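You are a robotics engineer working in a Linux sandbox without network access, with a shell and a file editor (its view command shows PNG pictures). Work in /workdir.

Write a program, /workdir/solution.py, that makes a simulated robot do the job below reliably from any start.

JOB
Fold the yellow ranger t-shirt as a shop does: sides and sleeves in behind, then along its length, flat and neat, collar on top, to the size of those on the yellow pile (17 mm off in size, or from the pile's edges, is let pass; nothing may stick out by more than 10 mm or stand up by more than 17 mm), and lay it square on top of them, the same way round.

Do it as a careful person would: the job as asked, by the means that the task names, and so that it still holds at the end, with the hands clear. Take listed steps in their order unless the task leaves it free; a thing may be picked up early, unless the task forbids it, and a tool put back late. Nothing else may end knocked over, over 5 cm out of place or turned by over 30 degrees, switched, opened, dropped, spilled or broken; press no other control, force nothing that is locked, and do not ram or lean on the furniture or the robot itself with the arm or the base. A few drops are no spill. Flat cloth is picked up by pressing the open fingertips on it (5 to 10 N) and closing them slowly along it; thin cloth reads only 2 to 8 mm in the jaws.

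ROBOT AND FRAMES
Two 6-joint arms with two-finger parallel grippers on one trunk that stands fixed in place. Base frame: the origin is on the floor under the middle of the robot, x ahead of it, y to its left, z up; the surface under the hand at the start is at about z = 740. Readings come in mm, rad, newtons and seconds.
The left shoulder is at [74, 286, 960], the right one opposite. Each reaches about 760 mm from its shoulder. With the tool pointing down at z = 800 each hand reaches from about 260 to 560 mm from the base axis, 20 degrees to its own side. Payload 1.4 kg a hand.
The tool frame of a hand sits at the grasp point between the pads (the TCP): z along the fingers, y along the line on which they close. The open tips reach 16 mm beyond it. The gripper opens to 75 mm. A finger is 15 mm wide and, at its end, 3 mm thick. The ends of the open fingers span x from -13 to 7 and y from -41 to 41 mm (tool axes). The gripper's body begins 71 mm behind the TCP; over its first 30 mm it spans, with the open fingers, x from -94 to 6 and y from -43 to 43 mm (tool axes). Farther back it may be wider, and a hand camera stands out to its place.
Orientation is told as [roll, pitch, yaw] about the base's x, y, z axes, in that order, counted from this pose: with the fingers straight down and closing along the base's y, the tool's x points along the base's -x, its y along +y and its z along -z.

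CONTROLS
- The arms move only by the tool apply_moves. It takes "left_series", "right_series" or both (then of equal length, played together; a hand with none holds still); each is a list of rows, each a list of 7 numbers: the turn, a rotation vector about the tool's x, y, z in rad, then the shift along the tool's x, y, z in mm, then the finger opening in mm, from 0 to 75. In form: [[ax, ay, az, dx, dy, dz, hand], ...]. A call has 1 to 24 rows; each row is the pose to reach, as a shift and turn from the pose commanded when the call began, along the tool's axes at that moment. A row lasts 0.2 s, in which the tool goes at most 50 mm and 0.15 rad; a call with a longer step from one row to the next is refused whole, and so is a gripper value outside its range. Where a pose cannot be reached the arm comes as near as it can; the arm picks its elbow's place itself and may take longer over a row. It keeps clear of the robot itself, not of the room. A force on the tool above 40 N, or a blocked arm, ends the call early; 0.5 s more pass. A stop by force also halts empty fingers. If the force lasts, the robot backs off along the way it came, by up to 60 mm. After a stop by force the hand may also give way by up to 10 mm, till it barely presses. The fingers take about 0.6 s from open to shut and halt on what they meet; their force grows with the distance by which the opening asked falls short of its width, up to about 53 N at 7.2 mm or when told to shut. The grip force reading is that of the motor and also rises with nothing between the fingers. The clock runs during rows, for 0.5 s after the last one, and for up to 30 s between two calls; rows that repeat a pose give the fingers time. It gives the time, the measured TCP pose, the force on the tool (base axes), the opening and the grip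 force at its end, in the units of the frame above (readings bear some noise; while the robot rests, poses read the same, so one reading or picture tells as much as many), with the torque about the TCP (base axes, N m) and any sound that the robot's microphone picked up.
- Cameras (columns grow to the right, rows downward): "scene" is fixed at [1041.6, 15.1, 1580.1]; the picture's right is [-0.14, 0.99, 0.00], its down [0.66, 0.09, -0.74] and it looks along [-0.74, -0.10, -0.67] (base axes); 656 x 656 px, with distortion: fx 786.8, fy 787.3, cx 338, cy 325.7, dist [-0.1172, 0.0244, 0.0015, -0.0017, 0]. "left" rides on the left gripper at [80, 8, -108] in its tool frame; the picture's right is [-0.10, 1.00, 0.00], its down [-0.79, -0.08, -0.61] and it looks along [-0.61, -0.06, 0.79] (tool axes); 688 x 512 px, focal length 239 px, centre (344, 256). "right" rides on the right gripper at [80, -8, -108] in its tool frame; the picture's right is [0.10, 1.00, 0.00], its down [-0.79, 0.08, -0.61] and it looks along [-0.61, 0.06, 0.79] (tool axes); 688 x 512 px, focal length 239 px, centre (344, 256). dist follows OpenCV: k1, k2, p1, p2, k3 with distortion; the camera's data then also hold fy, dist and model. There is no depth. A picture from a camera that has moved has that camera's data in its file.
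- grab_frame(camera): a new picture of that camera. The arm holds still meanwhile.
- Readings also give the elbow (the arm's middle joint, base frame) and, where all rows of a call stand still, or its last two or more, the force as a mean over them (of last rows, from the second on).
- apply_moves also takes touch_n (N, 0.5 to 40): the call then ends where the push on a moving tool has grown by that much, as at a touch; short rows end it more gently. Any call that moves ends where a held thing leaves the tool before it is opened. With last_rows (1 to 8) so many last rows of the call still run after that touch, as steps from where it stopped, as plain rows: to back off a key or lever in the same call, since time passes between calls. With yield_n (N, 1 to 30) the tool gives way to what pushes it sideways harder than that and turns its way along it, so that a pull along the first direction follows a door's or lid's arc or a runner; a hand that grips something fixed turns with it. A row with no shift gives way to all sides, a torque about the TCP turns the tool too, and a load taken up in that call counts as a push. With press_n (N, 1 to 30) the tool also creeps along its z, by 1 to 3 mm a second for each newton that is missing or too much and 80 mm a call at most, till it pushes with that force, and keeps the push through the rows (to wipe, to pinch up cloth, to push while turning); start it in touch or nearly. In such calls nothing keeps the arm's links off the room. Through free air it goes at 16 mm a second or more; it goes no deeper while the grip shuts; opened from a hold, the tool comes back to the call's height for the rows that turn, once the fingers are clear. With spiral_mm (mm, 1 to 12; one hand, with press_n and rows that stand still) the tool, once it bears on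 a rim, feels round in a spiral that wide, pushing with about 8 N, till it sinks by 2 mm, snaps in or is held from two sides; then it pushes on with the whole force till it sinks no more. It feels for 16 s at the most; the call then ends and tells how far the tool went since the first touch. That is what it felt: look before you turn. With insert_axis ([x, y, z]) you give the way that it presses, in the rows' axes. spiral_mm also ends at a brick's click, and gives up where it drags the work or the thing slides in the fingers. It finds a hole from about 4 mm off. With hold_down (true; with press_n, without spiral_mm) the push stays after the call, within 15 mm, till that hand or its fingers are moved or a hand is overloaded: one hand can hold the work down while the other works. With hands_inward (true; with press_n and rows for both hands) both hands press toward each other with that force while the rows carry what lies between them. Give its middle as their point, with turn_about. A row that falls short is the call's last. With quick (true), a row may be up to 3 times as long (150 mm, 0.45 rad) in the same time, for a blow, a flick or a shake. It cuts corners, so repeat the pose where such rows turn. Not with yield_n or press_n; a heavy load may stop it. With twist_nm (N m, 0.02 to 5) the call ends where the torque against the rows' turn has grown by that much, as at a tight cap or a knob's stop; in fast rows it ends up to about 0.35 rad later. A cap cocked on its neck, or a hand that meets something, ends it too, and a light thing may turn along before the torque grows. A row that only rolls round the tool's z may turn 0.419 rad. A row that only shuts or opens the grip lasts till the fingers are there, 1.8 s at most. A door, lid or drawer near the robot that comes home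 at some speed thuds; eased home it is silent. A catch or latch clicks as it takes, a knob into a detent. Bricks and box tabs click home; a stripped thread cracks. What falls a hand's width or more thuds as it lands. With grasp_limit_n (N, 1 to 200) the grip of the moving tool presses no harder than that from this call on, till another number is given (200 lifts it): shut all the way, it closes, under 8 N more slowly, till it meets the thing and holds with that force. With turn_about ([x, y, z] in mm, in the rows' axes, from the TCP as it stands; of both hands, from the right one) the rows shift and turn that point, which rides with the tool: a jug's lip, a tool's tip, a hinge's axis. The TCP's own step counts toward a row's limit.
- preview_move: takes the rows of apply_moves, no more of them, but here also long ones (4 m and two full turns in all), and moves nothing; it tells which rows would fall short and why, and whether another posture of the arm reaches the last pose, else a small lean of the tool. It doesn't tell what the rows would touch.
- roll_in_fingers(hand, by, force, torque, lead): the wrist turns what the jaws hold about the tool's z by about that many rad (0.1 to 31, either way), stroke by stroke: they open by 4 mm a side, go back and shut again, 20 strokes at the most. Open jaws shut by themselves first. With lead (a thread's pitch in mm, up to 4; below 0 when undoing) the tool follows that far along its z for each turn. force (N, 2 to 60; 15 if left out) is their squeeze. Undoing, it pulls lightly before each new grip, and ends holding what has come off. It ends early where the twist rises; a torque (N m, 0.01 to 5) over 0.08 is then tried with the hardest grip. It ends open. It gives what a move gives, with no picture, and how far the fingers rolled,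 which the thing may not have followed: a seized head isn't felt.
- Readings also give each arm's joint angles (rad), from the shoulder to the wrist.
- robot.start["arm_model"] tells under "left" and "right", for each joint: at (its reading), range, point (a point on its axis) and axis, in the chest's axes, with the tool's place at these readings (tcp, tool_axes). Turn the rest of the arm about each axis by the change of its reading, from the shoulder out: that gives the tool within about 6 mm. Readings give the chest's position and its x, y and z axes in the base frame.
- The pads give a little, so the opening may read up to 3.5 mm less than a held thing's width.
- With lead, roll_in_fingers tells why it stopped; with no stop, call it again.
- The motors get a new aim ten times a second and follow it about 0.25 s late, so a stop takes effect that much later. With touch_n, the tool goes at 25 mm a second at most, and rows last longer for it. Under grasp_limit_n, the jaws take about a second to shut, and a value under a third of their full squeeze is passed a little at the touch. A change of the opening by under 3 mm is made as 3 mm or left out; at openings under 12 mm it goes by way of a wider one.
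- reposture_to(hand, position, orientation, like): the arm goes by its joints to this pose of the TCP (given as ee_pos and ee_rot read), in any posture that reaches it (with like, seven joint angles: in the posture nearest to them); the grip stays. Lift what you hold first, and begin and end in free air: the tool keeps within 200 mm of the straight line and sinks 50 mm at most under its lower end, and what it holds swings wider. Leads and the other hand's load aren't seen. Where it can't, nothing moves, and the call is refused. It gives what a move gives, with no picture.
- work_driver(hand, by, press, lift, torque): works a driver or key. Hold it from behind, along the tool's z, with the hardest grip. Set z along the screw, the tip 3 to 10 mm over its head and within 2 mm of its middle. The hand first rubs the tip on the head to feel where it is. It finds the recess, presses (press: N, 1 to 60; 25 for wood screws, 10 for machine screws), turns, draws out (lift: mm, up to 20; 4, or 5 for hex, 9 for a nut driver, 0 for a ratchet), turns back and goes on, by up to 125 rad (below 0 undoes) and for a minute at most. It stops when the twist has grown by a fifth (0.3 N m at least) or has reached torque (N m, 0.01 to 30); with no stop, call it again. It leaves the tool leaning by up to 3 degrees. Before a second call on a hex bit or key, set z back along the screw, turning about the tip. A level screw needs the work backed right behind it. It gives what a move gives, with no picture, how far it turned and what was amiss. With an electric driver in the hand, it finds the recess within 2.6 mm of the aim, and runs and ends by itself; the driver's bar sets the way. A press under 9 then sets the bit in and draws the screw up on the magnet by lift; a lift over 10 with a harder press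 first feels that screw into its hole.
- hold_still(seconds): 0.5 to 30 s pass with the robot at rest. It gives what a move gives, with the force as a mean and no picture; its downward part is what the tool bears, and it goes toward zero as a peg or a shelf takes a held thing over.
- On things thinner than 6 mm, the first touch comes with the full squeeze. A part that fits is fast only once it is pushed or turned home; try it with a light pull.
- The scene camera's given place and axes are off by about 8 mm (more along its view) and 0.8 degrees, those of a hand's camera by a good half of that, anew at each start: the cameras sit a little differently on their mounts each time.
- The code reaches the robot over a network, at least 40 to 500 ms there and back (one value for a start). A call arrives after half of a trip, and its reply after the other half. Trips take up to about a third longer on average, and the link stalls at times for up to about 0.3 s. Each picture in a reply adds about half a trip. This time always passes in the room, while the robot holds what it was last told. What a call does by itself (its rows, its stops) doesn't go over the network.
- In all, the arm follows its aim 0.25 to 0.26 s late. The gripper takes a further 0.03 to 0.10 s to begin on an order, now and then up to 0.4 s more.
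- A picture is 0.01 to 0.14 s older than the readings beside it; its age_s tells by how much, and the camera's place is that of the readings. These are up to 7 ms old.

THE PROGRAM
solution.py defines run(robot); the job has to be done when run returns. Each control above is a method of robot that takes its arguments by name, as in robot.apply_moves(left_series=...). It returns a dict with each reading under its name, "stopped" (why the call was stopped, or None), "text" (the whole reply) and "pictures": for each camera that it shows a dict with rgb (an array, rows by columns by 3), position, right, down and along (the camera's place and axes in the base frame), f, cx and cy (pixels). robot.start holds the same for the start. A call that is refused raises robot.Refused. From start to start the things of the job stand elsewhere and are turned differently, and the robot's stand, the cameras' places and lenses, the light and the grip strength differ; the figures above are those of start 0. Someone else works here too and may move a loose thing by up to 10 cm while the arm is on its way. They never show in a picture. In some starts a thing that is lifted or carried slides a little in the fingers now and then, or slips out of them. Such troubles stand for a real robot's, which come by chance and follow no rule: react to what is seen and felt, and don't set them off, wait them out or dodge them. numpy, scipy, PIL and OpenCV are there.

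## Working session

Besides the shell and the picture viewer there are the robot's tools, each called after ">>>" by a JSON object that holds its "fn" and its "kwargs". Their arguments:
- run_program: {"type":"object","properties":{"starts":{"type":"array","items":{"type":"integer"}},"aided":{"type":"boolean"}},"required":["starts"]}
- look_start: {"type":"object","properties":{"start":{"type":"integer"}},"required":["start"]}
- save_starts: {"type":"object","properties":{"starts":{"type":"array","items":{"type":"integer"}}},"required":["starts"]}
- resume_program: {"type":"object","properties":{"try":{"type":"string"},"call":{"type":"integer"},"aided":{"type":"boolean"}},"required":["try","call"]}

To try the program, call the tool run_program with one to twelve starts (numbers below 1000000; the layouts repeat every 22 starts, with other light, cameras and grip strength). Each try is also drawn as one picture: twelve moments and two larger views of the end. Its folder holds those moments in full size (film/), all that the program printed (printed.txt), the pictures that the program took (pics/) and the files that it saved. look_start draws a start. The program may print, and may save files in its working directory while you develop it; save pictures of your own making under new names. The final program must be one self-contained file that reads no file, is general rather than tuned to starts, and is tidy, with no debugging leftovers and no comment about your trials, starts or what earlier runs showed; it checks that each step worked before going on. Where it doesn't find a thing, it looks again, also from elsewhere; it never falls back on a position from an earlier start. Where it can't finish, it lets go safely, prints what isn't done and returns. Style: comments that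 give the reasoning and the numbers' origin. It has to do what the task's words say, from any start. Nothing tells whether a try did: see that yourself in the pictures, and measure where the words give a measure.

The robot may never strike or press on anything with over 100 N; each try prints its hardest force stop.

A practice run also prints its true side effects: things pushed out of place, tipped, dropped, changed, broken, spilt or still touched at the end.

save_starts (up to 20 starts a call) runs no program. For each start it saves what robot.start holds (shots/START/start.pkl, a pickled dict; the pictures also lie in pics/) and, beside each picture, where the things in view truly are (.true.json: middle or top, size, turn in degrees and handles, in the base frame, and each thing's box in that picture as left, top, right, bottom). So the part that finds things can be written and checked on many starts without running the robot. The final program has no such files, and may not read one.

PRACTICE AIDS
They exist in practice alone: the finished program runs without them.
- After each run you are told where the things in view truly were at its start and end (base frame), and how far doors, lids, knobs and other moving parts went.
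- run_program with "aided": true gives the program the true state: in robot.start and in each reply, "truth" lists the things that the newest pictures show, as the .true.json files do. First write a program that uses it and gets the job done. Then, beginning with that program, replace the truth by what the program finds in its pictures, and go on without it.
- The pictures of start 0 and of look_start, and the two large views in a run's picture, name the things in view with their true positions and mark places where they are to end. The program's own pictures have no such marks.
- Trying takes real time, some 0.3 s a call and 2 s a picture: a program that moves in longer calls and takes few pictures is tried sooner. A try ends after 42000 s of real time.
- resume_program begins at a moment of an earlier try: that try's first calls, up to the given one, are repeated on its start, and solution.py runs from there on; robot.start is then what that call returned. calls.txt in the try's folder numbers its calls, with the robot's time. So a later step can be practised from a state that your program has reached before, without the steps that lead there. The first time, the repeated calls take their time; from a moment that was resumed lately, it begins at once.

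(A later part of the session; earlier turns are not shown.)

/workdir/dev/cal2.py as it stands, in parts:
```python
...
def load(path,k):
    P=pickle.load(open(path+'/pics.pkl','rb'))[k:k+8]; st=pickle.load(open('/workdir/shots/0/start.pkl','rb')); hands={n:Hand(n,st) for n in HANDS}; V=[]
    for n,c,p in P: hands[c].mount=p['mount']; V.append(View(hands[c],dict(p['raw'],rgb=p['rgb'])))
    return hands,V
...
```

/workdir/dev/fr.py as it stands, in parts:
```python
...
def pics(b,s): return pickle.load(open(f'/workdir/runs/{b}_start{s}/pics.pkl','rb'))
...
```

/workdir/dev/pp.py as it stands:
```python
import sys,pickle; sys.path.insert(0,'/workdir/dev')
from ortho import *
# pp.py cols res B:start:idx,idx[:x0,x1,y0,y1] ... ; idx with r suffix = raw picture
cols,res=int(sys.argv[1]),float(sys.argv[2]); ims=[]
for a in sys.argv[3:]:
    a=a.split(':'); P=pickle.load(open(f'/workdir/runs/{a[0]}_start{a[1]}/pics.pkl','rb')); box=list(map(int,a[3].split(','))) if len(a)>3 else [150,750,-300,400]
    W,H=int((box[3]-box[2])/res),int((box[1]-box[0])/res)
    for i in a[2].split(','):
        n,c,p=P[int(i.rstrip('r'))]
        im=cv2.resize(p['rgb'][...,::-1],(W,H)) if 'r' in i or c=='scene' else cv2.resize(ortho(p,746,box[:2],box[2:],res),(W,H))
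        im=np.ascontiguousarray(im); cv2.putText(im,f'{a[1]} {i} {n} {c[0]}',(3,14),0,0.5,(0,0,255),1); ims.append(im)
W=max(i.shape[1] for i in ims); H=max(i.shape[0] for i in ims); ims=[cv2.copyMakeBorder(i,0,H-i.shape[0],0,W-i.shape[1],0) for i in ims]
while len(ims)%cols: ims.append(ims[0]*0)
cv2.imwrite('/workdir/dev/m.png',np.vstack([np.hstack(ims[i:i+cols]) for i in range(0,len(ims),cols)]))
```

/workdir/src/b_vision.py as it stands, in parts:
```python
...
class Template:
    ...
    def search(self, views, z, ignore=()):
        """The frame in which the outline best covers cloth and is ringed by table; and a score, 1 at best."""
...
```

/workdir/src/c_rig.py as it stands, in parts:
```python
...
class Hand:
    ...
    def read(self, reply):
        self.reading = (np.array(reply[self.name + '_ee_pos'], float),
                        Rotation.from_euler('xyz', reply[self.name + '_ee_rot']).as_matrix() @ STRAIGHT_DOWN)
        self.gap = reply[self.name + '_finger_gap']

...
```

View /workdir/dev/m.png

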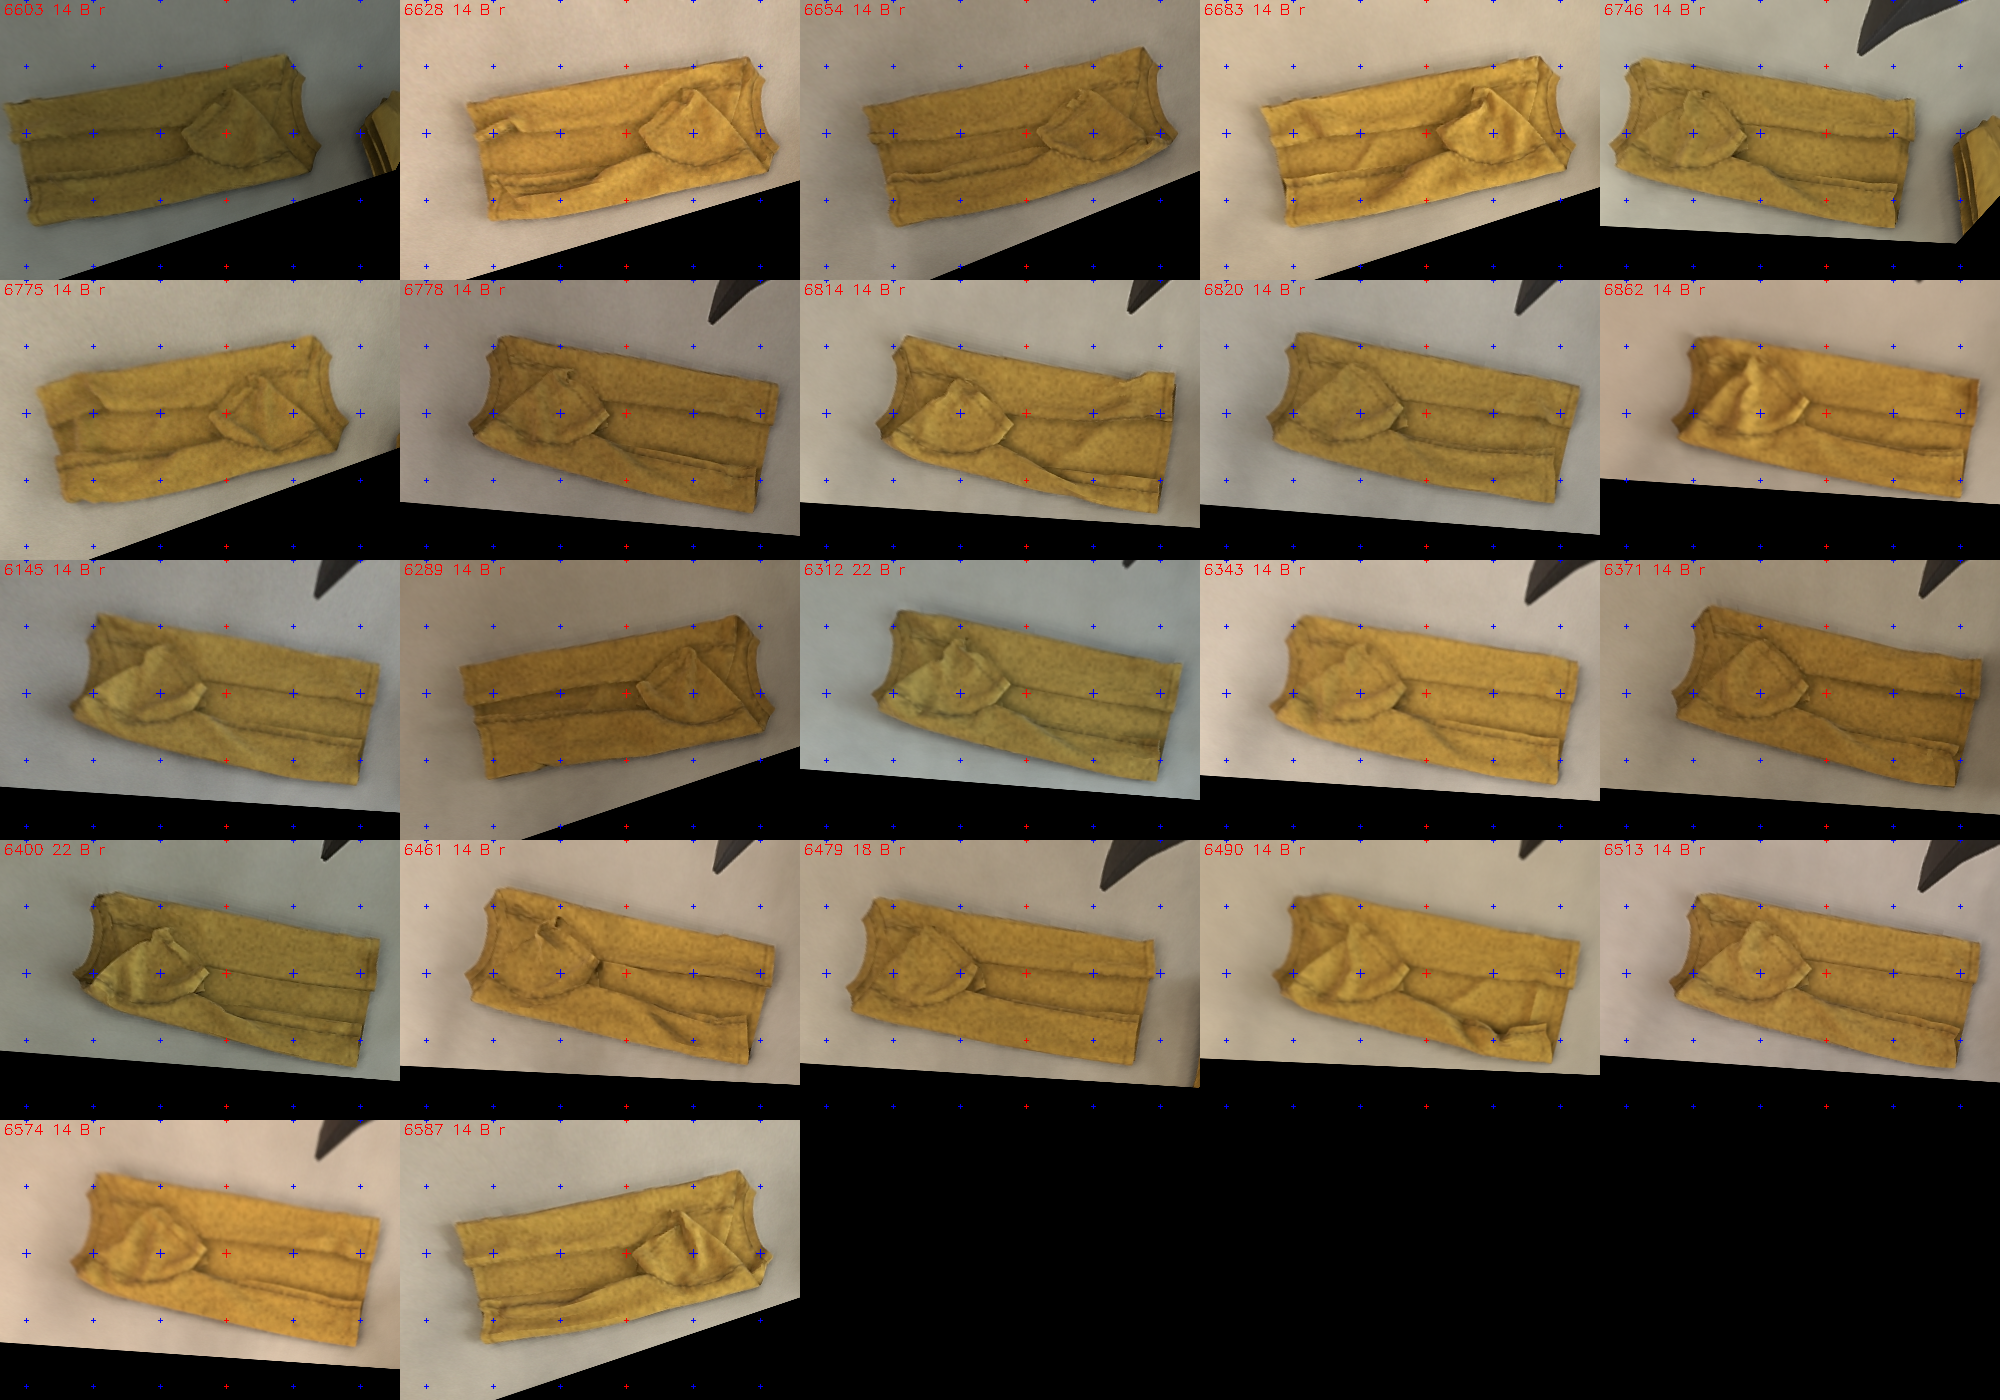

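```bash
cd /workdir && python3 - <<'E'
import pickle,cv2,numpy as np
def g(b,s,names):
    P=pickle.load(open(f'runs/{b}_start{s}/pics.pkl','rb')); return [(n,c,p) for n,c,p in P if n in names]
ims=[]
for n,c,p in g('057',6862,['grip_side'])+g('057',6628,['grip_side'])+g('057',6820,['grip_side'])[1:]+g('057',6603,['grip_side'])+g('057',6778,['grip_side']):
    im=cv2.resize(p['rgb'][0:330,220:500,::-1],None,fx=1.7,fy=1.7,interpolation=cv2.INTER_CUBIC); cv2.putText(im,c,(3,14),0,0.5,(0,0,255),1); ims.append(im)
cv2.imwrite('dev/m.png',np.vstack([np.hstack(ims[i:i+4]) for i in (0,4,8)]))
E
for d in runs/04[3-7]_start* runs/057_start*; do echo ${d##*/} $(grep -h "SIDE\|drawn" $d/log.txt | sed -E 's/.*SIDE //; s/.*drawn \[.*\] ([0-9]+)\.[0-9]+ \[[^0-9]*(64\()?([0-9]+)\.[0-9]+[^0-9]*(64\()?([0-9]+).*/hem \1 \3 \5;/' | tr '\n' ' ') $(grep -h REL $d/log.txt | tail -1 | sed 's/.*size/size/'); done 2>/dev/null | cut -c1-150
```

```text
043_start5346
043_start5369 156.7 w3029 drawn [-89.17057460628, -84.48745292502537] r 7.8 seen -30 hemz 788.0 l 8.5 seen -36 hemz 799.0 size 201 187 top 839.0
043_start5393 122.6 w2469 drawn [-71.34671408474966, -75.67651151320058] r 6.2 seen -30 hemz 775.0 l 7.1 seen -37 hemz 783.0 size 199 188 top 836.0
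043_start5416 120.4 w2383 drawn [-78.6952067809406, -73.63723760541573] r 6.9 seen None hemz 788.0 l 7.1 seen None hemz 795.0 size 203 180 top 834.0
043_start5440 138.4 w2521 drawn [-72.71008601740573, -69.43813693775536] r 6.9 seen -28 hemz 783.0 l 4.5 seen -22 hemz 753.0 l 7.2 seen -31 hemz 773.0
043_start5465
043_start5489 136.9 w2529 drawn [-76.8191057851661, -80.86094238002842] r 8.4 seen -26 hemz 783.0 l 7.6 seen -39 hemz 783.0 size 197 190 top 842.0
043_start5514 135.2 w2677 drawn [-68.77643446108902, -71.20742526371866] r 7.1 seen -29 hemz 779.0 l 6.8 seen -37 hemz 799.0 size 192 192 top 834.0
043_start5537
043_start5561 154.8 w2760 drawn [-71.84193817330163, -70.72577142394962] r 6.7 seen None hemz 779.0 l 5.9 seen -44 hemz 786.0 size 206 186 top 833.0
043_start5585 133.5 w2475 drawn [None, None] r 6.1 seen None hemz 778.0 l 5.0 seen -36 hemz 788.0 size 204 187 top 836.0
043_start5609 120.5 w2399 drawn [-73.40496470195573, -74.42669897192258] r 6.8 seen -34 hemz 789.0 l 7.2 seen -30 hemz 785.0 size 196 189 top 836.0
044_start5610 119.1 w2401 drawn [-87.8266742060073, -79.31098710775547] r 6.5 l 6.4 size 211 194 top 832.0
044_start5615 132.1 w2510 drawn [-78.89313922413979, -79.83073687772513] r 6.2 l 6.6 size 202 189 top 834.0
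044_start5622 135.3 w2523 drawn [-76.79505374132863, -79.94914720414106] r 6.6 l 8.2 size 204 191 top 832.0
044_start5625 132.2 w2740 drawn [-89.76807744627014, -82.57740245685416] r 6.2 l 7.0 size 214 192 top 828.0
044_start5641 121.1 w2189 drawn [-79.25141950623606, -77.52913451622707] r 7.0 l 7.3 size 207 189 top 835.0
044_start5651 172.9 w3495 drawn [-85.65078437951917, -77.79734744353658] r 8.5 l 7.5 size 208 195 top 833.0
044_start5652 121.6 w2267 drawn [None, -88.65598134992202] r 5.5 l 6.2 size 203 189 top 833.0
044_start5653 129.2 w2444 drawn [-83.72187737177609, -84.00112853525681] r 6.5 l 7.0 size 205 189 top 833.0
044_start5655
044_start5657 175.6 w3381 drawn [-83.41716944217184, -86.95923075439349] r 6.4 l 7.2 size 199 197 top 832.0
044_start5661 170.5 w3292 drawn [-81.66318965494764, -78.15119026047336] r 6.2 l 6.1 size 209 192 top 831.0
044_start5668 166.4 w3211 drawn [-79.61039510535414, -81.40283887100924] r 6.5 l 7.8 size 205 185 top 831.0
045_start5678 170.0 w3157 drawn [-76.28028332046964, -73.58693374331308] r 5.6 l 6.4 size 203 190 top 840.0
045_start5679 133.6 w2475 drawn [-76.9281846033264, -80.51820366722428] r 6.4 l 6.4 size 203 176 top 832.0
045_start5682 145.5 w2571 drawn [-73.0691413457971, -75.96836242610192] r 6.7 l 5.9 size 199 186 top 832.0
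045_start5687 126.0 w2420 drawn [-73.82309631651967, -78.08048005794957] r 6.5 l 7.0 size 203 182 top 834.0
045_start5702 113.8 w2238 drawn [-85.07759398731123, -78.10654543760232] r 6.2 l 6.6 size 201 182 top 834.0
045_start5707 119.7 w2283 drawn [-80.63201519429612, -79.17061522742529] r 6.7 l 6.7 size 206 189 top 832.0
045_start5708 141.9 w2589 drawn [-80.01156018126349, -74.31511536781076] r 7.0 l 6.5 size 208 180 top 835.0
045_start5714 175.8 w3419 drawn [-66.54809393168148, -74.31637835005624] r 7.1 l 6.5 size 206 193 top 832.0
045_start5728 131.6 w2537 drawn [-78.6414403456479, -79.9582194415796] r 6.5 l 6.5 size 212 180 top 831.0
045_start5733 121.3 w2270 drawn [-74.6728363949572, -74.84643513525313] r 4.9 r 4.2 r 4.2 r 1.5
045_start5737 119.1 w2196 drawn [-76.30897498707125, -74.22316883143985] r 6.6 l 5.5 size 203 190 top 835.0
045_start5738 135.8 w2546 drawn [-83.47728471174744, -82.06434133425755] r 7.8 l 6.4 size 203 177 top 864.0
046_start5742 hem 142 108 79; r 5.2 l 5.0 size 215 177 top 835.0
046_start5765 hem 156 95 85; r 6.8 l 6.1 size 215 180 top 838.0
046_start5788 hem 145 109 88; r 7.0 l 6.8 size 212 189 top 832.0
046_start5813 hem 145 84 99; r 6.5 l 6.5 size 212 185 top 831.0
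046_start5837 hem 136 53 128; r 6.6 l 3.6 l 4.8 l 5.2 size 193 175 top 843.0
046_start5864 hem 146 75 106; r 6.5 l 7.0 size 209 201 top 832.0
046_start5887 hem 150 93 96; r 6.4 l 6.2 size 213 174 top 841.0
046_start5910 hem 149 102 87; r 6.6 l 5.7 size 213 177 top 836.0
046_start5933 hem 144 94 77; r 6.6 l 6.8 size 205 182 top 833.0
046_start5959 hem 148 78 102; r 5.1 l 7.0 size 203 184 top 849.0
046_start5982 hem 154 104 88; r 5.5 l 6.0 size 212 188 top 831.0
046_start6005 hem 144 92 98; r 6.5 l 6.8 size 214 184 top 830.0
047_start6013
047_start6019
047_start6021
047_start6026
047_start6029
047_start6030
047_start6041
047_start6046
047_start6058
047_start6061
047_start6063
047_start6064
057_start6603 hem 148 91 88; r 6.6 l 6.3 size 208 192 top 833.0
057_start6628 hem 148 92 86; r 6.4 l 4.6 l 5.3 size 208 192 top 832.0
057_start6654 hem 150 89 94; r 6.8 l 6.8 size 207 190 top 834.0
057_start6683 hem 154 79 103; r 7.4 l 7.2 size 210 190 top 833.0
057_start6696
057_start6722
057_start6746
057_start6775 hem 146 85 94; r 6.7 l 6.2 r 4.3 r 6.0 l 6.7 size 171 161 top 851.0
057_start6778 hem 144 107 91; r 6.5 l 6.5 size 211 187 top 829.0
057_start6814 hem 148 106 104; r 7.8 l 6.7 size 203 178 top 837.0
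057_start6820 hem 151 107 74; r 6.8 l 5.2 size 213 183 top 830.0
057_start6862 hem 163 93 83; r 4.5 r 4.3 r 2.2 r 4.3
```

View /workdir/dev/m.png

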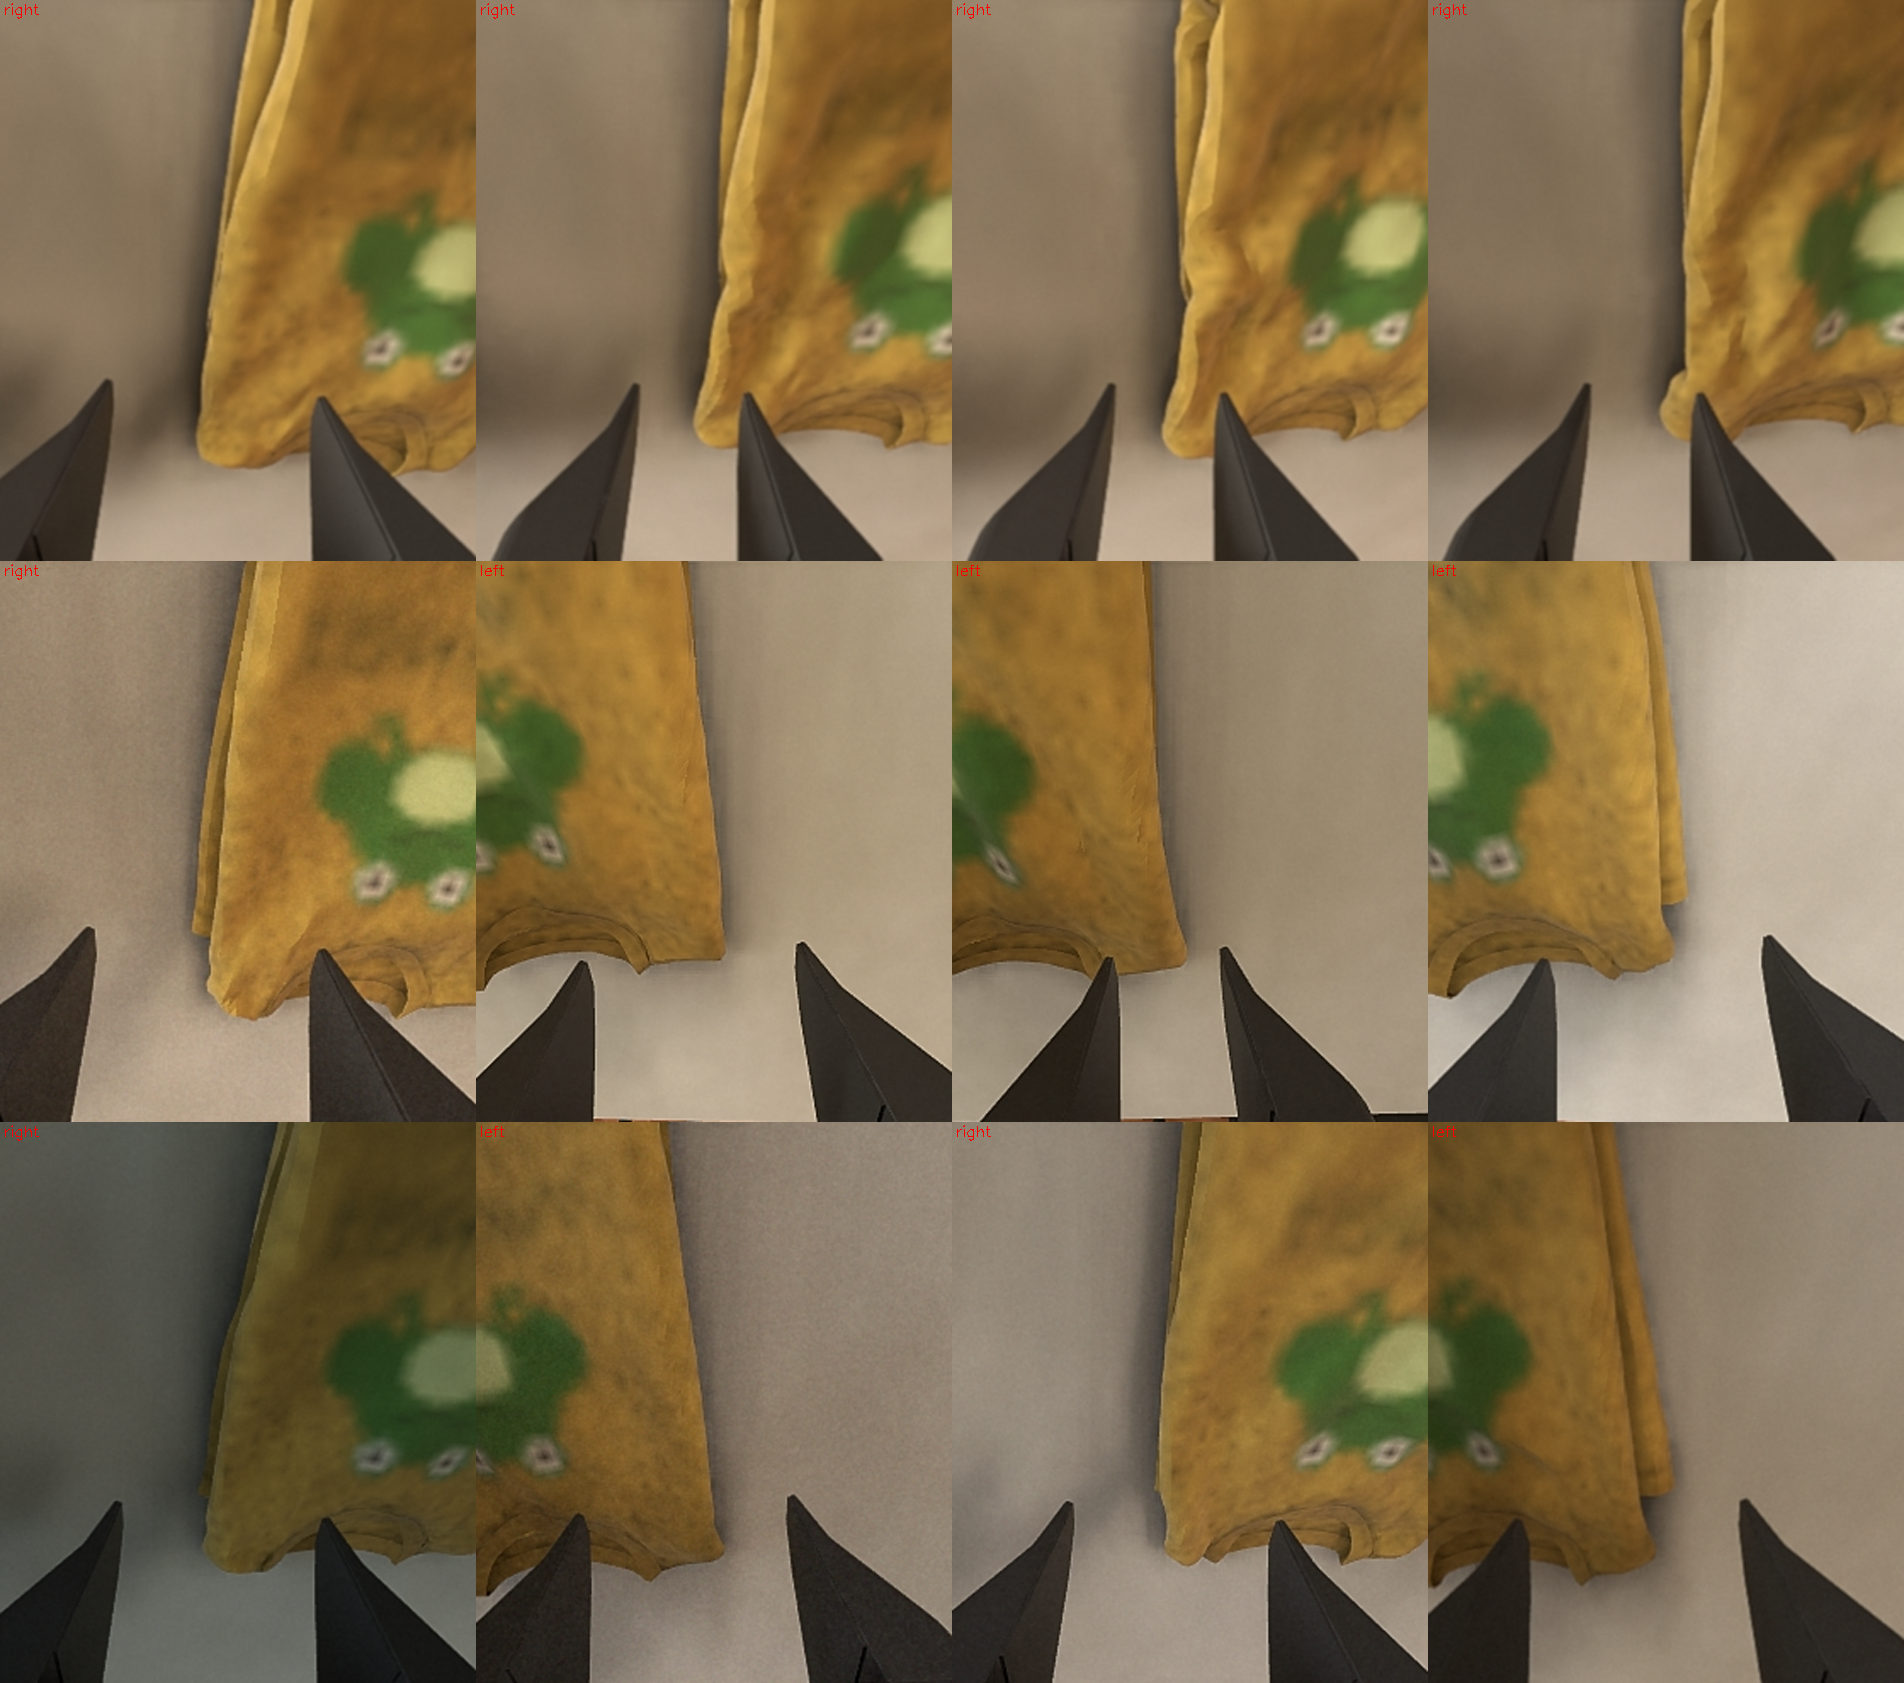

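```bash
cd /workdir && cat > /tmp/h.py <<'E'
import glob,re,numpy as np
for d in sorted(glob.glob('/workdir/runs/04[456]_start*')+glob.glob('/workdir/runs/05[67]_start*')):
    try: T=open(d+'/log.txt').read(); i=T.index('TRUE H top')
    except: continue
    x,y,t,l,w=map(float,re.findall(r'packet \((-?\d+),(-?\d+) (\S+)\) (\d+) x (\d+)',T[:i])[-1]); u=np.array([np.cos(np.radians(t)),np.sin(np.radians(t))]); v=np.array([-u[1],u[0]]); o=np.array([x,y])
    m=re.search(r'own (\S+) neck (\S+) .* cor (\S+)',T[i:]); own=np.array(eval(m[1]))[:2,:2]; own=own[np.argsort(own@v)]; neck=np.array(eval(m[2]))[:2]; cor=np.array(eval(m[3])); nose=np.sort((cor-o)@u)[:2].mean()
    L=T[i:].split('\n'); P=[]
    for k,s in enumerate(L):
        m=re.search(r'PINCH (\w+) op \d+ gap (\S+)',s)
        if m:
            q=np.array(eval(re.search(r'\| [lr] (\S+) e',L[k-2])[1]))[:2]; P.append('%s a%d g%s'%(m[1][0],(q-o)@u,m[2]))
    print(d[-13:],'L',int(l),'nose %3d'%nose,'hem r,l',((own-o)@u).round().astype(int),'neck %d'%((neck-o)@u),'drawn',re.findall(r'drawn \[.*\] (\d+)\.',T),P)
E
python3 /tmp/h.py
```

```text
044_start5610 L 221 nose  -6 hem r,l [162 169] neck 207 drawn [] ['r a154 g6.6', 'l a155 g6.5']
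044_start5615 L 208 nose   2 hem r,l [183 178] neck 207 drawn [] ['r a160 g6.3', 'l a157 g6.7']
044_start5622 L 218 nose  -2 hem r,l [175 172] neck 210 drawn [] ['r a157 g6.7', 'l a155 g8.3']
044_start5625 L 226 nose   0 hem r,l [166 177] neck 220 drawn [] ['r a159 g6.4', 'l a154 g7.0']
044_start5641 L 204 nose   3 hem r,l [181 168] neck 201 drawn [] ['r a158 g7.3', 'l a155 g7.3']
044_start5651 L 205 nose  17 hem r,l [188 181] neck 225 drawn [] ['r a154 g8.5', 'l a155 g7.5']
044_start5652 L 218 nose   3 hem r,l [189 182] neck 219 drawn [] ['r a152 g5.6', 'l a154 g6.2']
044_start5653 L 209 nose   3 hem r,l [178 169] neck 205 drawn [] ['r a150 g6.8', 'l a156 g7.2']
044_start5657 L 211 nose   0 hem r,l [168 168] neck 208 drawn [] ['r a155 g6.7', 'l a155 g7.5']
044_start5661 L 219 nose   4 hem r,l [179 195] neck 218 drawn [] ['r a161 g6.2', 'l a152 g6.2']
044_start5668 L 214 nose   0 hem r,l [164 180] neck 211 drawn [] ['r a156 g6.8', 'l a155 g7.9']
045_start5678 L 203 nose   1 hem r,l [180 186] neck 209 drawn [] ['r a155 g6.0', 'l a151 g6.6']
045_start5679 L 205 nose   0 hem r,l [180 174] neck 203 drawn [] ['r a153 g6.4', 'l a152 g6.4']
045_start5682 L 211 nose   1 hem r,l [183 185] neck 203 drawn [] ['r a156 g6.7', 'l a152 g6.1']
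045_start5687 L 213 nose   0 hem r,l [175 186] neck 191 drawn [] ['r a157 g6.5', 'l a155 g7.3']
045_start5702 L 209 nose   0 hem r,l [175 189] neck 203 drawn [] ['r a158 g6.2', 'l a149 g6.8']
045_start5707 L 216 nose   0 hem r,l [174 172] neck 212 drawn [] ['r a152 g6.9', 'l a150 g6.9']
045_start5708 L 212 nose   1 hem r,l [178 170] neck 209 drawn [] ['r a153 g7.1', 'l a150 g6.6']
045_start5714 L 212 nose   3 hem r,l [170 180] neck 212 drawn [] ['r a155 g7.4', 'l a153 g6.5']
045_start5728 L 221 nose   0 hem r,l [166 179] neck 217 drawn [] ['r a152 g6.5', 'l a151 g6.8']
045_start5733 L 217 nose  -2 hem r,l [176 182] neck 217 drawn [] ['r a154 g4.9', 'r a153 g4.2', 'r a154 g4.2', 'r a151 g1.5']
045_start5737 L 208 nose   0 hem r,l [178 164] neck 205 drawn [] ['r a154 g6.6', 'l a152 g6.2']
045_start5738 L 212 nose   1 hem r,l [172 185] neck 150 drawn [] ['r a156 g8.1', 'l a153 g6.4']
046_start5742 L 220 nose  -5 hem r,l [161 171] neck 215 drawn ['142'] ['r a155 g6.1', 'l a152 g5.2']
046_start5765 L 228 nose  -2 hem r,l [165 174] neck 225 drawn ['156'] ['r a159 g7.2', 'l a150 g6.5']
046_start5788 L 224 nose   1 hem r,l [171 177] neck 221 drawn ['145'] ['r a155 g7.0', 'l a153 g6.8']
046_start5813 L 216 nose   1 hem r,l [175 167] neck 218 drawn ['145'] ['r a155 g6.8', 'l a153 g6.5']
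046_start5837 L 202 nose   0 hem r,l [193 205] neck 144 drawn ['136'] ['r a153 g6.9', 'l a152 g3.6', 'l a152 g5.0', 'l a155 g5.5']
046_start5864 L 218 nose   2 hem r,l [173 161] neck 217 drawn ['146'] ['r a151 g6.6', 'l a154 g7.2']
046_start5887 L 227 nose   2 hem r,l [163 177] neck 220 drawn ['150'] ['r a157 g6.7', 'l a150 g6.4']
046_start5910 L 219 nose   3 hem r,l [162 170] neck 217 drawn ['149'] ['r a155 g6.6', 'l a151 g6.0']
046_start5933 L 217 nose   0 hem r,l [160 184] neck 210 drawn ['144'] ['r a159 g6.8', 'l a149 g7.0']
046_start5959 L 206 nose  -2 hem r,l [170 152] neck 206 drawn ['148'] ['r a154 g5.1', 'l a150 g7.0']
046_start5982 L 218 nose   4 hem r,l [176 171] neck 219 drawn ['154'] ['r a152 g6.0', 'l a153 g6.0']
046_start6005 L 214 nose   0 hem r,l [178 167] neck 211 drawn ['144'] ['r a152 g6.5', 'l a152 g6.8']
056_start6145 L 219 nose   2 hem r,l [168 169] neck 219 drawn ['151'] []
056_start6289 L 217 nose   2 hem r,l [178 164] neck 216 drawn ['144'] []
056_start6312 L 219 nose   1 hem r,l [169 172] neck 221 drawn ['158'] []
056_start6343 L 215 nose   7 hem r,l [164 172] neck 216 drawn ['148'] []
056_start6371 L 217 nose   1 hem r,l [166 182] neck 218 drawn ['143'] []
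056_start6400 L 230 nose   1 hem r,l [165 169] neck 231 drawn ['162'] []
056_start6461 L 217 nose   0 hem r,l [168 186] neck 213 drawn ['151'] []
056_start6479 L 223 nose  -5 hem r,l [163 174] neck 212 drawn ['146'] []
056_start6490 L 216 nose  -1 hem r,l [158 172] neck 208 drawn ['148'] []
056_start6513 L 221 nose   1 hem r,l [166 176] neck 218 drawn ['155'] []
056_start6574 L 232 nose   2 hem r,l [162 169] neck 229 drawn ['157'] []
056_start6587 L 221 nose  -2 hem r,l [172 167] neck 218 drawn ['153'] []
057_start6603 L 216 nose   1 hem r,l [171 167] neck 216 drawn ['148'] ['r a155 g6.6', 'l a153 g6.6']
057_start6628 L 220 nose  -1 hem r,l [168 163] neck 218 drawn ['148'] ['r a154 g6.7', 'l a155 g4.6', 'l a153 g5.3']
057_start6654 L 222 nose   0 hem r,l [167 161] neck 220 drawn ['150'] ['r a153 g7.0', 'l a149 g7.0']
057_start6683 L 219 nose  -1 hem r,l [163 160] neck 220 drawn ['154'] ['r a156 g7.4', 'l a153 g7.3']
057_start6775 L 209 nose   0 hem r,l [164 171] neck 209 drawn ['146'] ['r a154 g7.0', 'l a150 g6.5', 'r a172 g4.3', 'r a175 g6.2', 'l a158 g7.0']
057_start6778 L 224 nose   2 hem r,l [167 173] neck 222 drawn ['144'] ['r a157 g6.5', 'l a153 g6.5']
057_start6814 L 225 nose   5 hem r,l [163 162] neck 226 drawn ['148'] ['r a153 g8.1', 'l a152 g6.7']
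057_start6820 L 221 nose  -2 hem r,l [159 174] neck 219 drawn ['151'] ['r a157 g6.8', 'l a155 g5.2']
057_start6862 L 222 nose   2 hem r,l [169 174] neck 222 drawn ['163'] ['r a154 g4.6', 'r a157 g4.5', 'r a152 g2.4', 'r a155 g4.5']
```

```bash
cd /workdir && python3 dev/pp.py 4 0.3 057:6862:26,27,28,29,22,23,20,21:420,600,-80,60; sed -n '/STATE fold_in_half/,/STATE smooth_out/p' runs/057_start6862/log.txt | cut -c1-200 | grep -v "pinch |"
```

```text
119.4 w1707 STATE fold_in_half
121.1 w1709 park/jump | l 301,428,1003 e 1,-2,-7 F 2,0,-1 g 13.2  
122.6 w1710 measure/jump | r 353,14,1034 e -3,0,-2 F 2,4,3 g 13.0  
124.2 w1711 measure_strip/measure | r 354,15,1037 e -1,1,0 F 2,6,5 g 75.0  
124.2 w1712 strip (694,34 181.5) 437 x 177 [(89, -92), (89, -89), (83, -86)]
124.2 w1712 TRUE R top 764.0 c [456,31,747] own [[683,57,748],[680,13,752],[350,87,758],[348,-28,759]] neck [257,25,742] hd 2.6 sides [426,173,424,148] cor [[262,-52],[688,-45],[678,128],[255,96]] pil
126.7 w1714 bring/jump | r 273,-64,799 e 1,-1,-4 F 4,4,-1 g 75.0  
128.3 w1715 bring/jump | l 270,115,803 e 3,1,0 F 2,-1,2 g 13.2  
128.3 w1716 edge left 436.267578125 70.04709713496001
128.3 w1718 edge right 434.8828125 66.62449931072595
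136.2 w1889 PINCH left op 40 gap 3.4
136.2 w1889 PINCH right op 40 gap 2.9
136.2 w1889 VAR F 
136.2 w1889 VAR F 
140.7 w2006 fold_in_half/carry | l 416,116,843 e -2,-2,2 F -8,0,-1 g 3.4 | r 423,-55,845 e 0,5,4 F -3,0,-2 g 2.9  
140.7 w2027 TRUE halfH top 866.0 c [399,33,768] own [[526,55,749],[522,6,755],[447,50,757],[412,-24,788]] neck [415,41,854] hd 0.7 sides [217,176,214,175] cor [[311,-52],[528,-51],[522,125],[308,123]]
140.7 w2027 drawn [-37.205021369202356, -30.192149574296085] 163.69858547174923 [np.float64(93.72405881501878), np.float64(83.900174929105)]
144.1 w2089 insist/fold_in_half | l 548,119,766 e -1,-5,5 F -9,-1,1 g 3.4 | r 547,-48,764 e -5,5,3 F -8,-1,1 g 2.9  
145.4 w2128 fold_in_half/release | l 561,125,752 e -2,1,-9 F 15,-2,-2 g 30.0 | r 568,-47,768 e 2,4,7 F -15,-2,1 g 29.8  
147.0 w2162 fold_in_half/release | l 576,126,834 e 2,2,-7 F 2,-1,-2 g 30.0 | r 577,-52,830 e 0,0,-11 F 3,1,-3 g 29.8  
147.0 w2162 STATE smooth_out
```

View /workdir/dev/m.png

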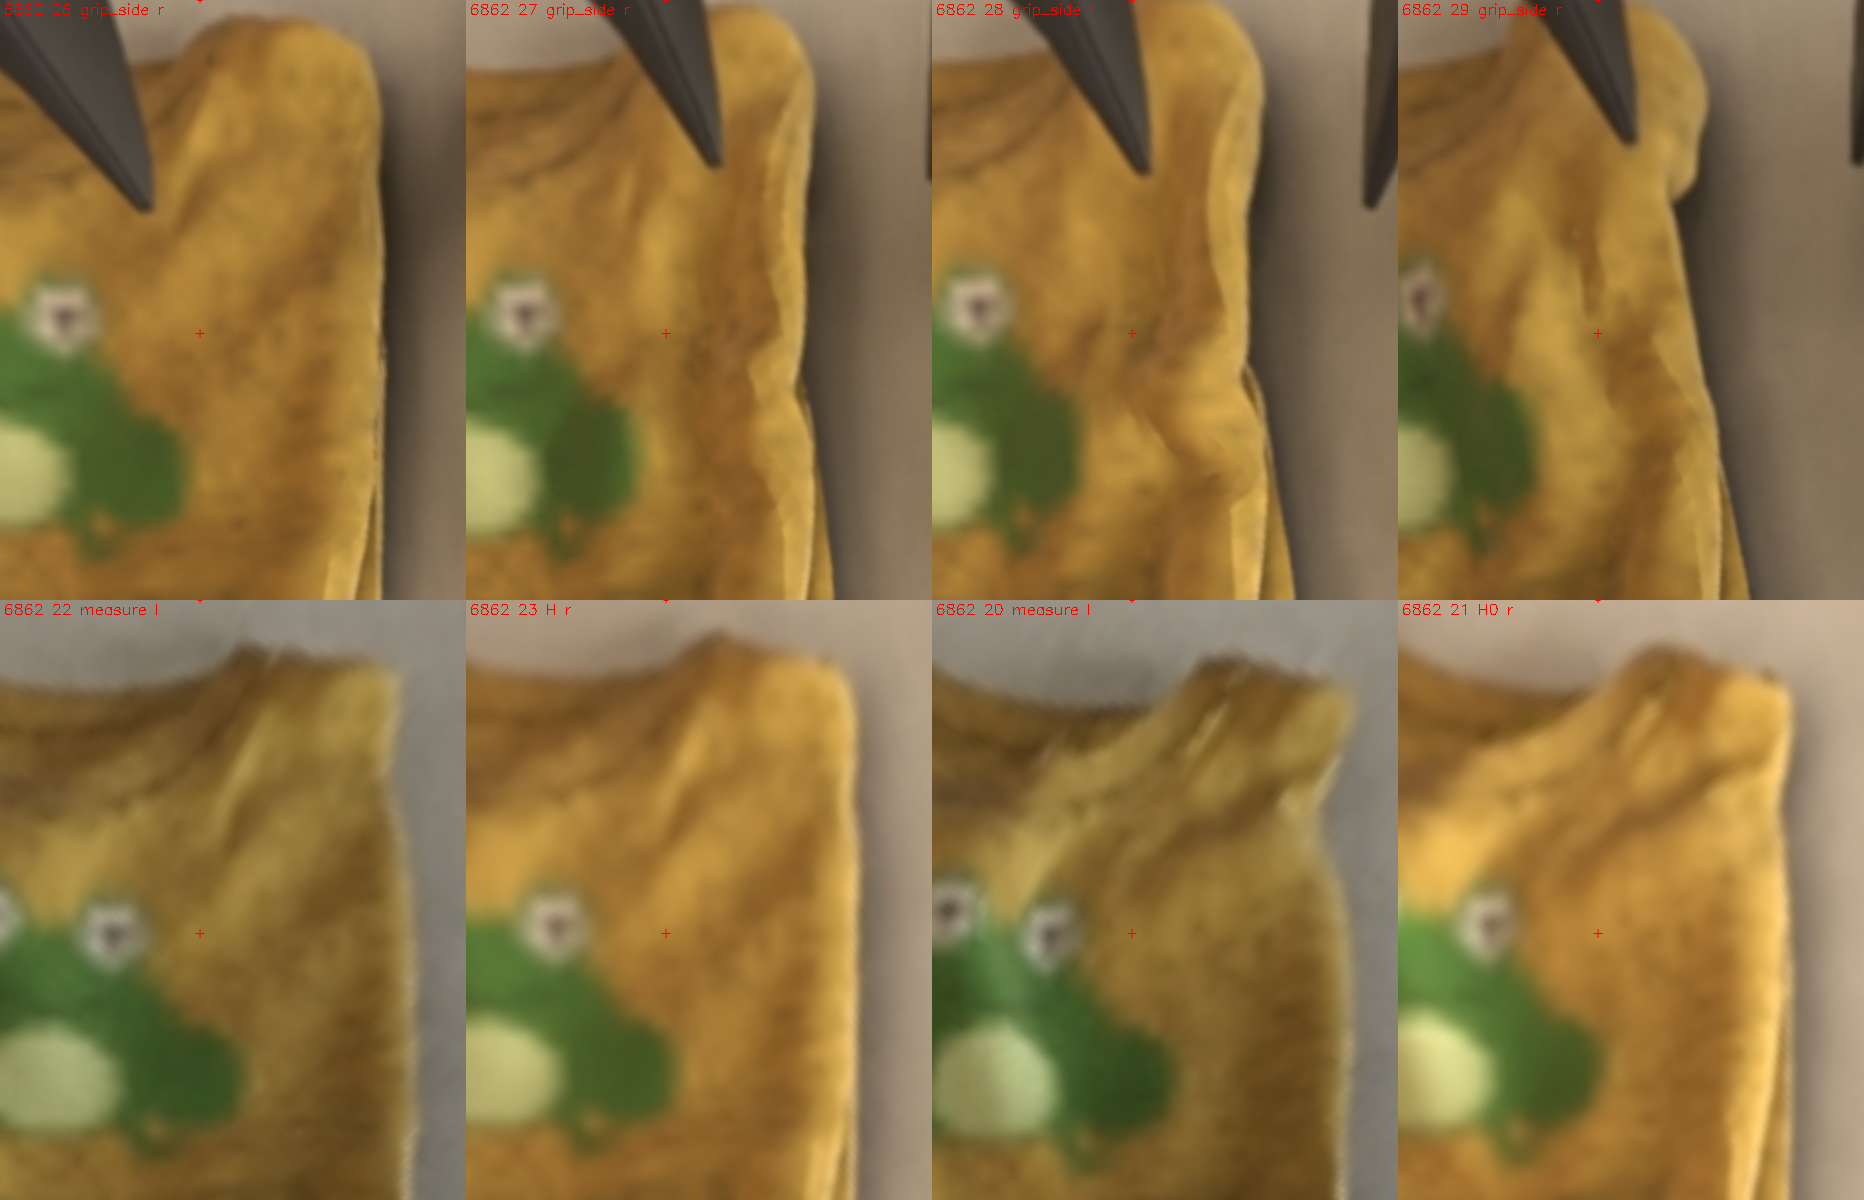

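```bash
cd /workdir && for f in 044 045 046 047 048 056; do grep -h "folds = " src/d_job_$f.py; done; cat > /tmp/c.py <<'E'
import glob,re,numpy as np
R=[]
for d in sorted(glob.glob('/workdir/runs/04[4567]_start*')+glob.glob('/workdir/runs/05[67]_start*')):
    try: T=open(d+'/log.txt').read(); i=T.index('STATE fold_in_half')
    except: continue
    m=re.findall(r'first \[ *(\d+)\. +(\d+)\.\] .* OUT (\d+)',T[:i]); s=re.search(r'strip \S+ \S+ \d+ x (\d+) (.*)',T[i:])
    if not m or not s: continue
    w=[a-b for a,b in eval(s[2])]; side=int(re.search(r' side (-?1)',T)[1]); R.append((int(d[-13:-10]),side,*map(int,m[-1]),*w))
R=np.array(R,float)
for side in (1,-1):
    r=R[R[:,1]==side]; print(side,len(r),'crease',r[:,2:4].mean(0).round(),r[:,2:4].std(0).round(1),'w',r[:,5:].mean(0).round(),r[:,5:].std(0).round(1))
    for j in (5,6,7):
        A=np.c_[np.ones(len(r)),r[:,2]-90,r[:,3]-85]; x=np.linalg.lstsq(A,r[:,j],rcond=None)[0]; print('   ',j,x.round(2),(A@x-r[:,j]).std().round(1))
    print(sorted((int(a),int(b)) for a,b in r[:,[2,5]]))
E
python3 /tmp/c.py
```

```text
        folds = np.clip(FOLDED[1] - self.crease + [-1, 2], 84, 110)
        folds = np.clip(FOLDED[1] - self.crease - [5, 2], 80, 110)
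        folds = np.clip(FOLDED[1] - self.crease - [5, 2], 80, 110)
        folds = np.clip(FOLDED[1] - self.crease - [5, 2], 80, 110)
        folds = np.clip(FOLDED[1] - self.crease - [5, 2], 80, 110)
        folds = np.clip(FOLDED[1] - self.crease - [5, 2], 80, 110)
1 35 crease [88. 86.] [6.3 3.8] w [189. 183. 176.] [6.8 4.1 5.4]
    5 [190.47   0.42  -1.  ] 6.2
    6 [184.84   0.57  -0.5 ] 3.2
    7 [ 1.7522e+02 -3.0000e-02  2.8000e-01] 5.3
[(71, 191), (73, 206), (75, 189), (81, 194), (82, 183), (83, 181), (83, 197), (84, 174), (84, 180), (84, 182), (84, 185), (85, 172), (86, 186), (87, 184), (87, 192), (88, 187), (88, 193), (89, 184), (89, 193), (90, 194), (92, 187), (92, 187), (92, 194), (92, 195), (92, 197), (93, 184), (93, 185), (93, 189), (93, 196), (94, 184), (94, 187), (94, 193), (95, 186), (95, 197), (97, 190)]
-1 22 crease [95. 83.] [3.4 3.9] w [182. 185. 181.] [4.4 4.  3.7]
    5 [184.33  -0.34   0.19] 4.2
    6 [ 1.8595e+02 -2.4000e-01  7.0000e-02] 4.0
    7 [1.8083e+02 4.0000e-02 2.4000e-01] 3.5
[(89, 181), (89, 188), (91, 179), (93, 176), (93, 181), (94, 182), (94, 184), (94, 184), (94, 185), (94, 187), (94, 193), (95, 176), (95, 182), (95, 182), (95, 182), (95, 185), (98, 177), (98, 177), (98, 182), (98, 185), (102, 187), (103, 175)]
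```

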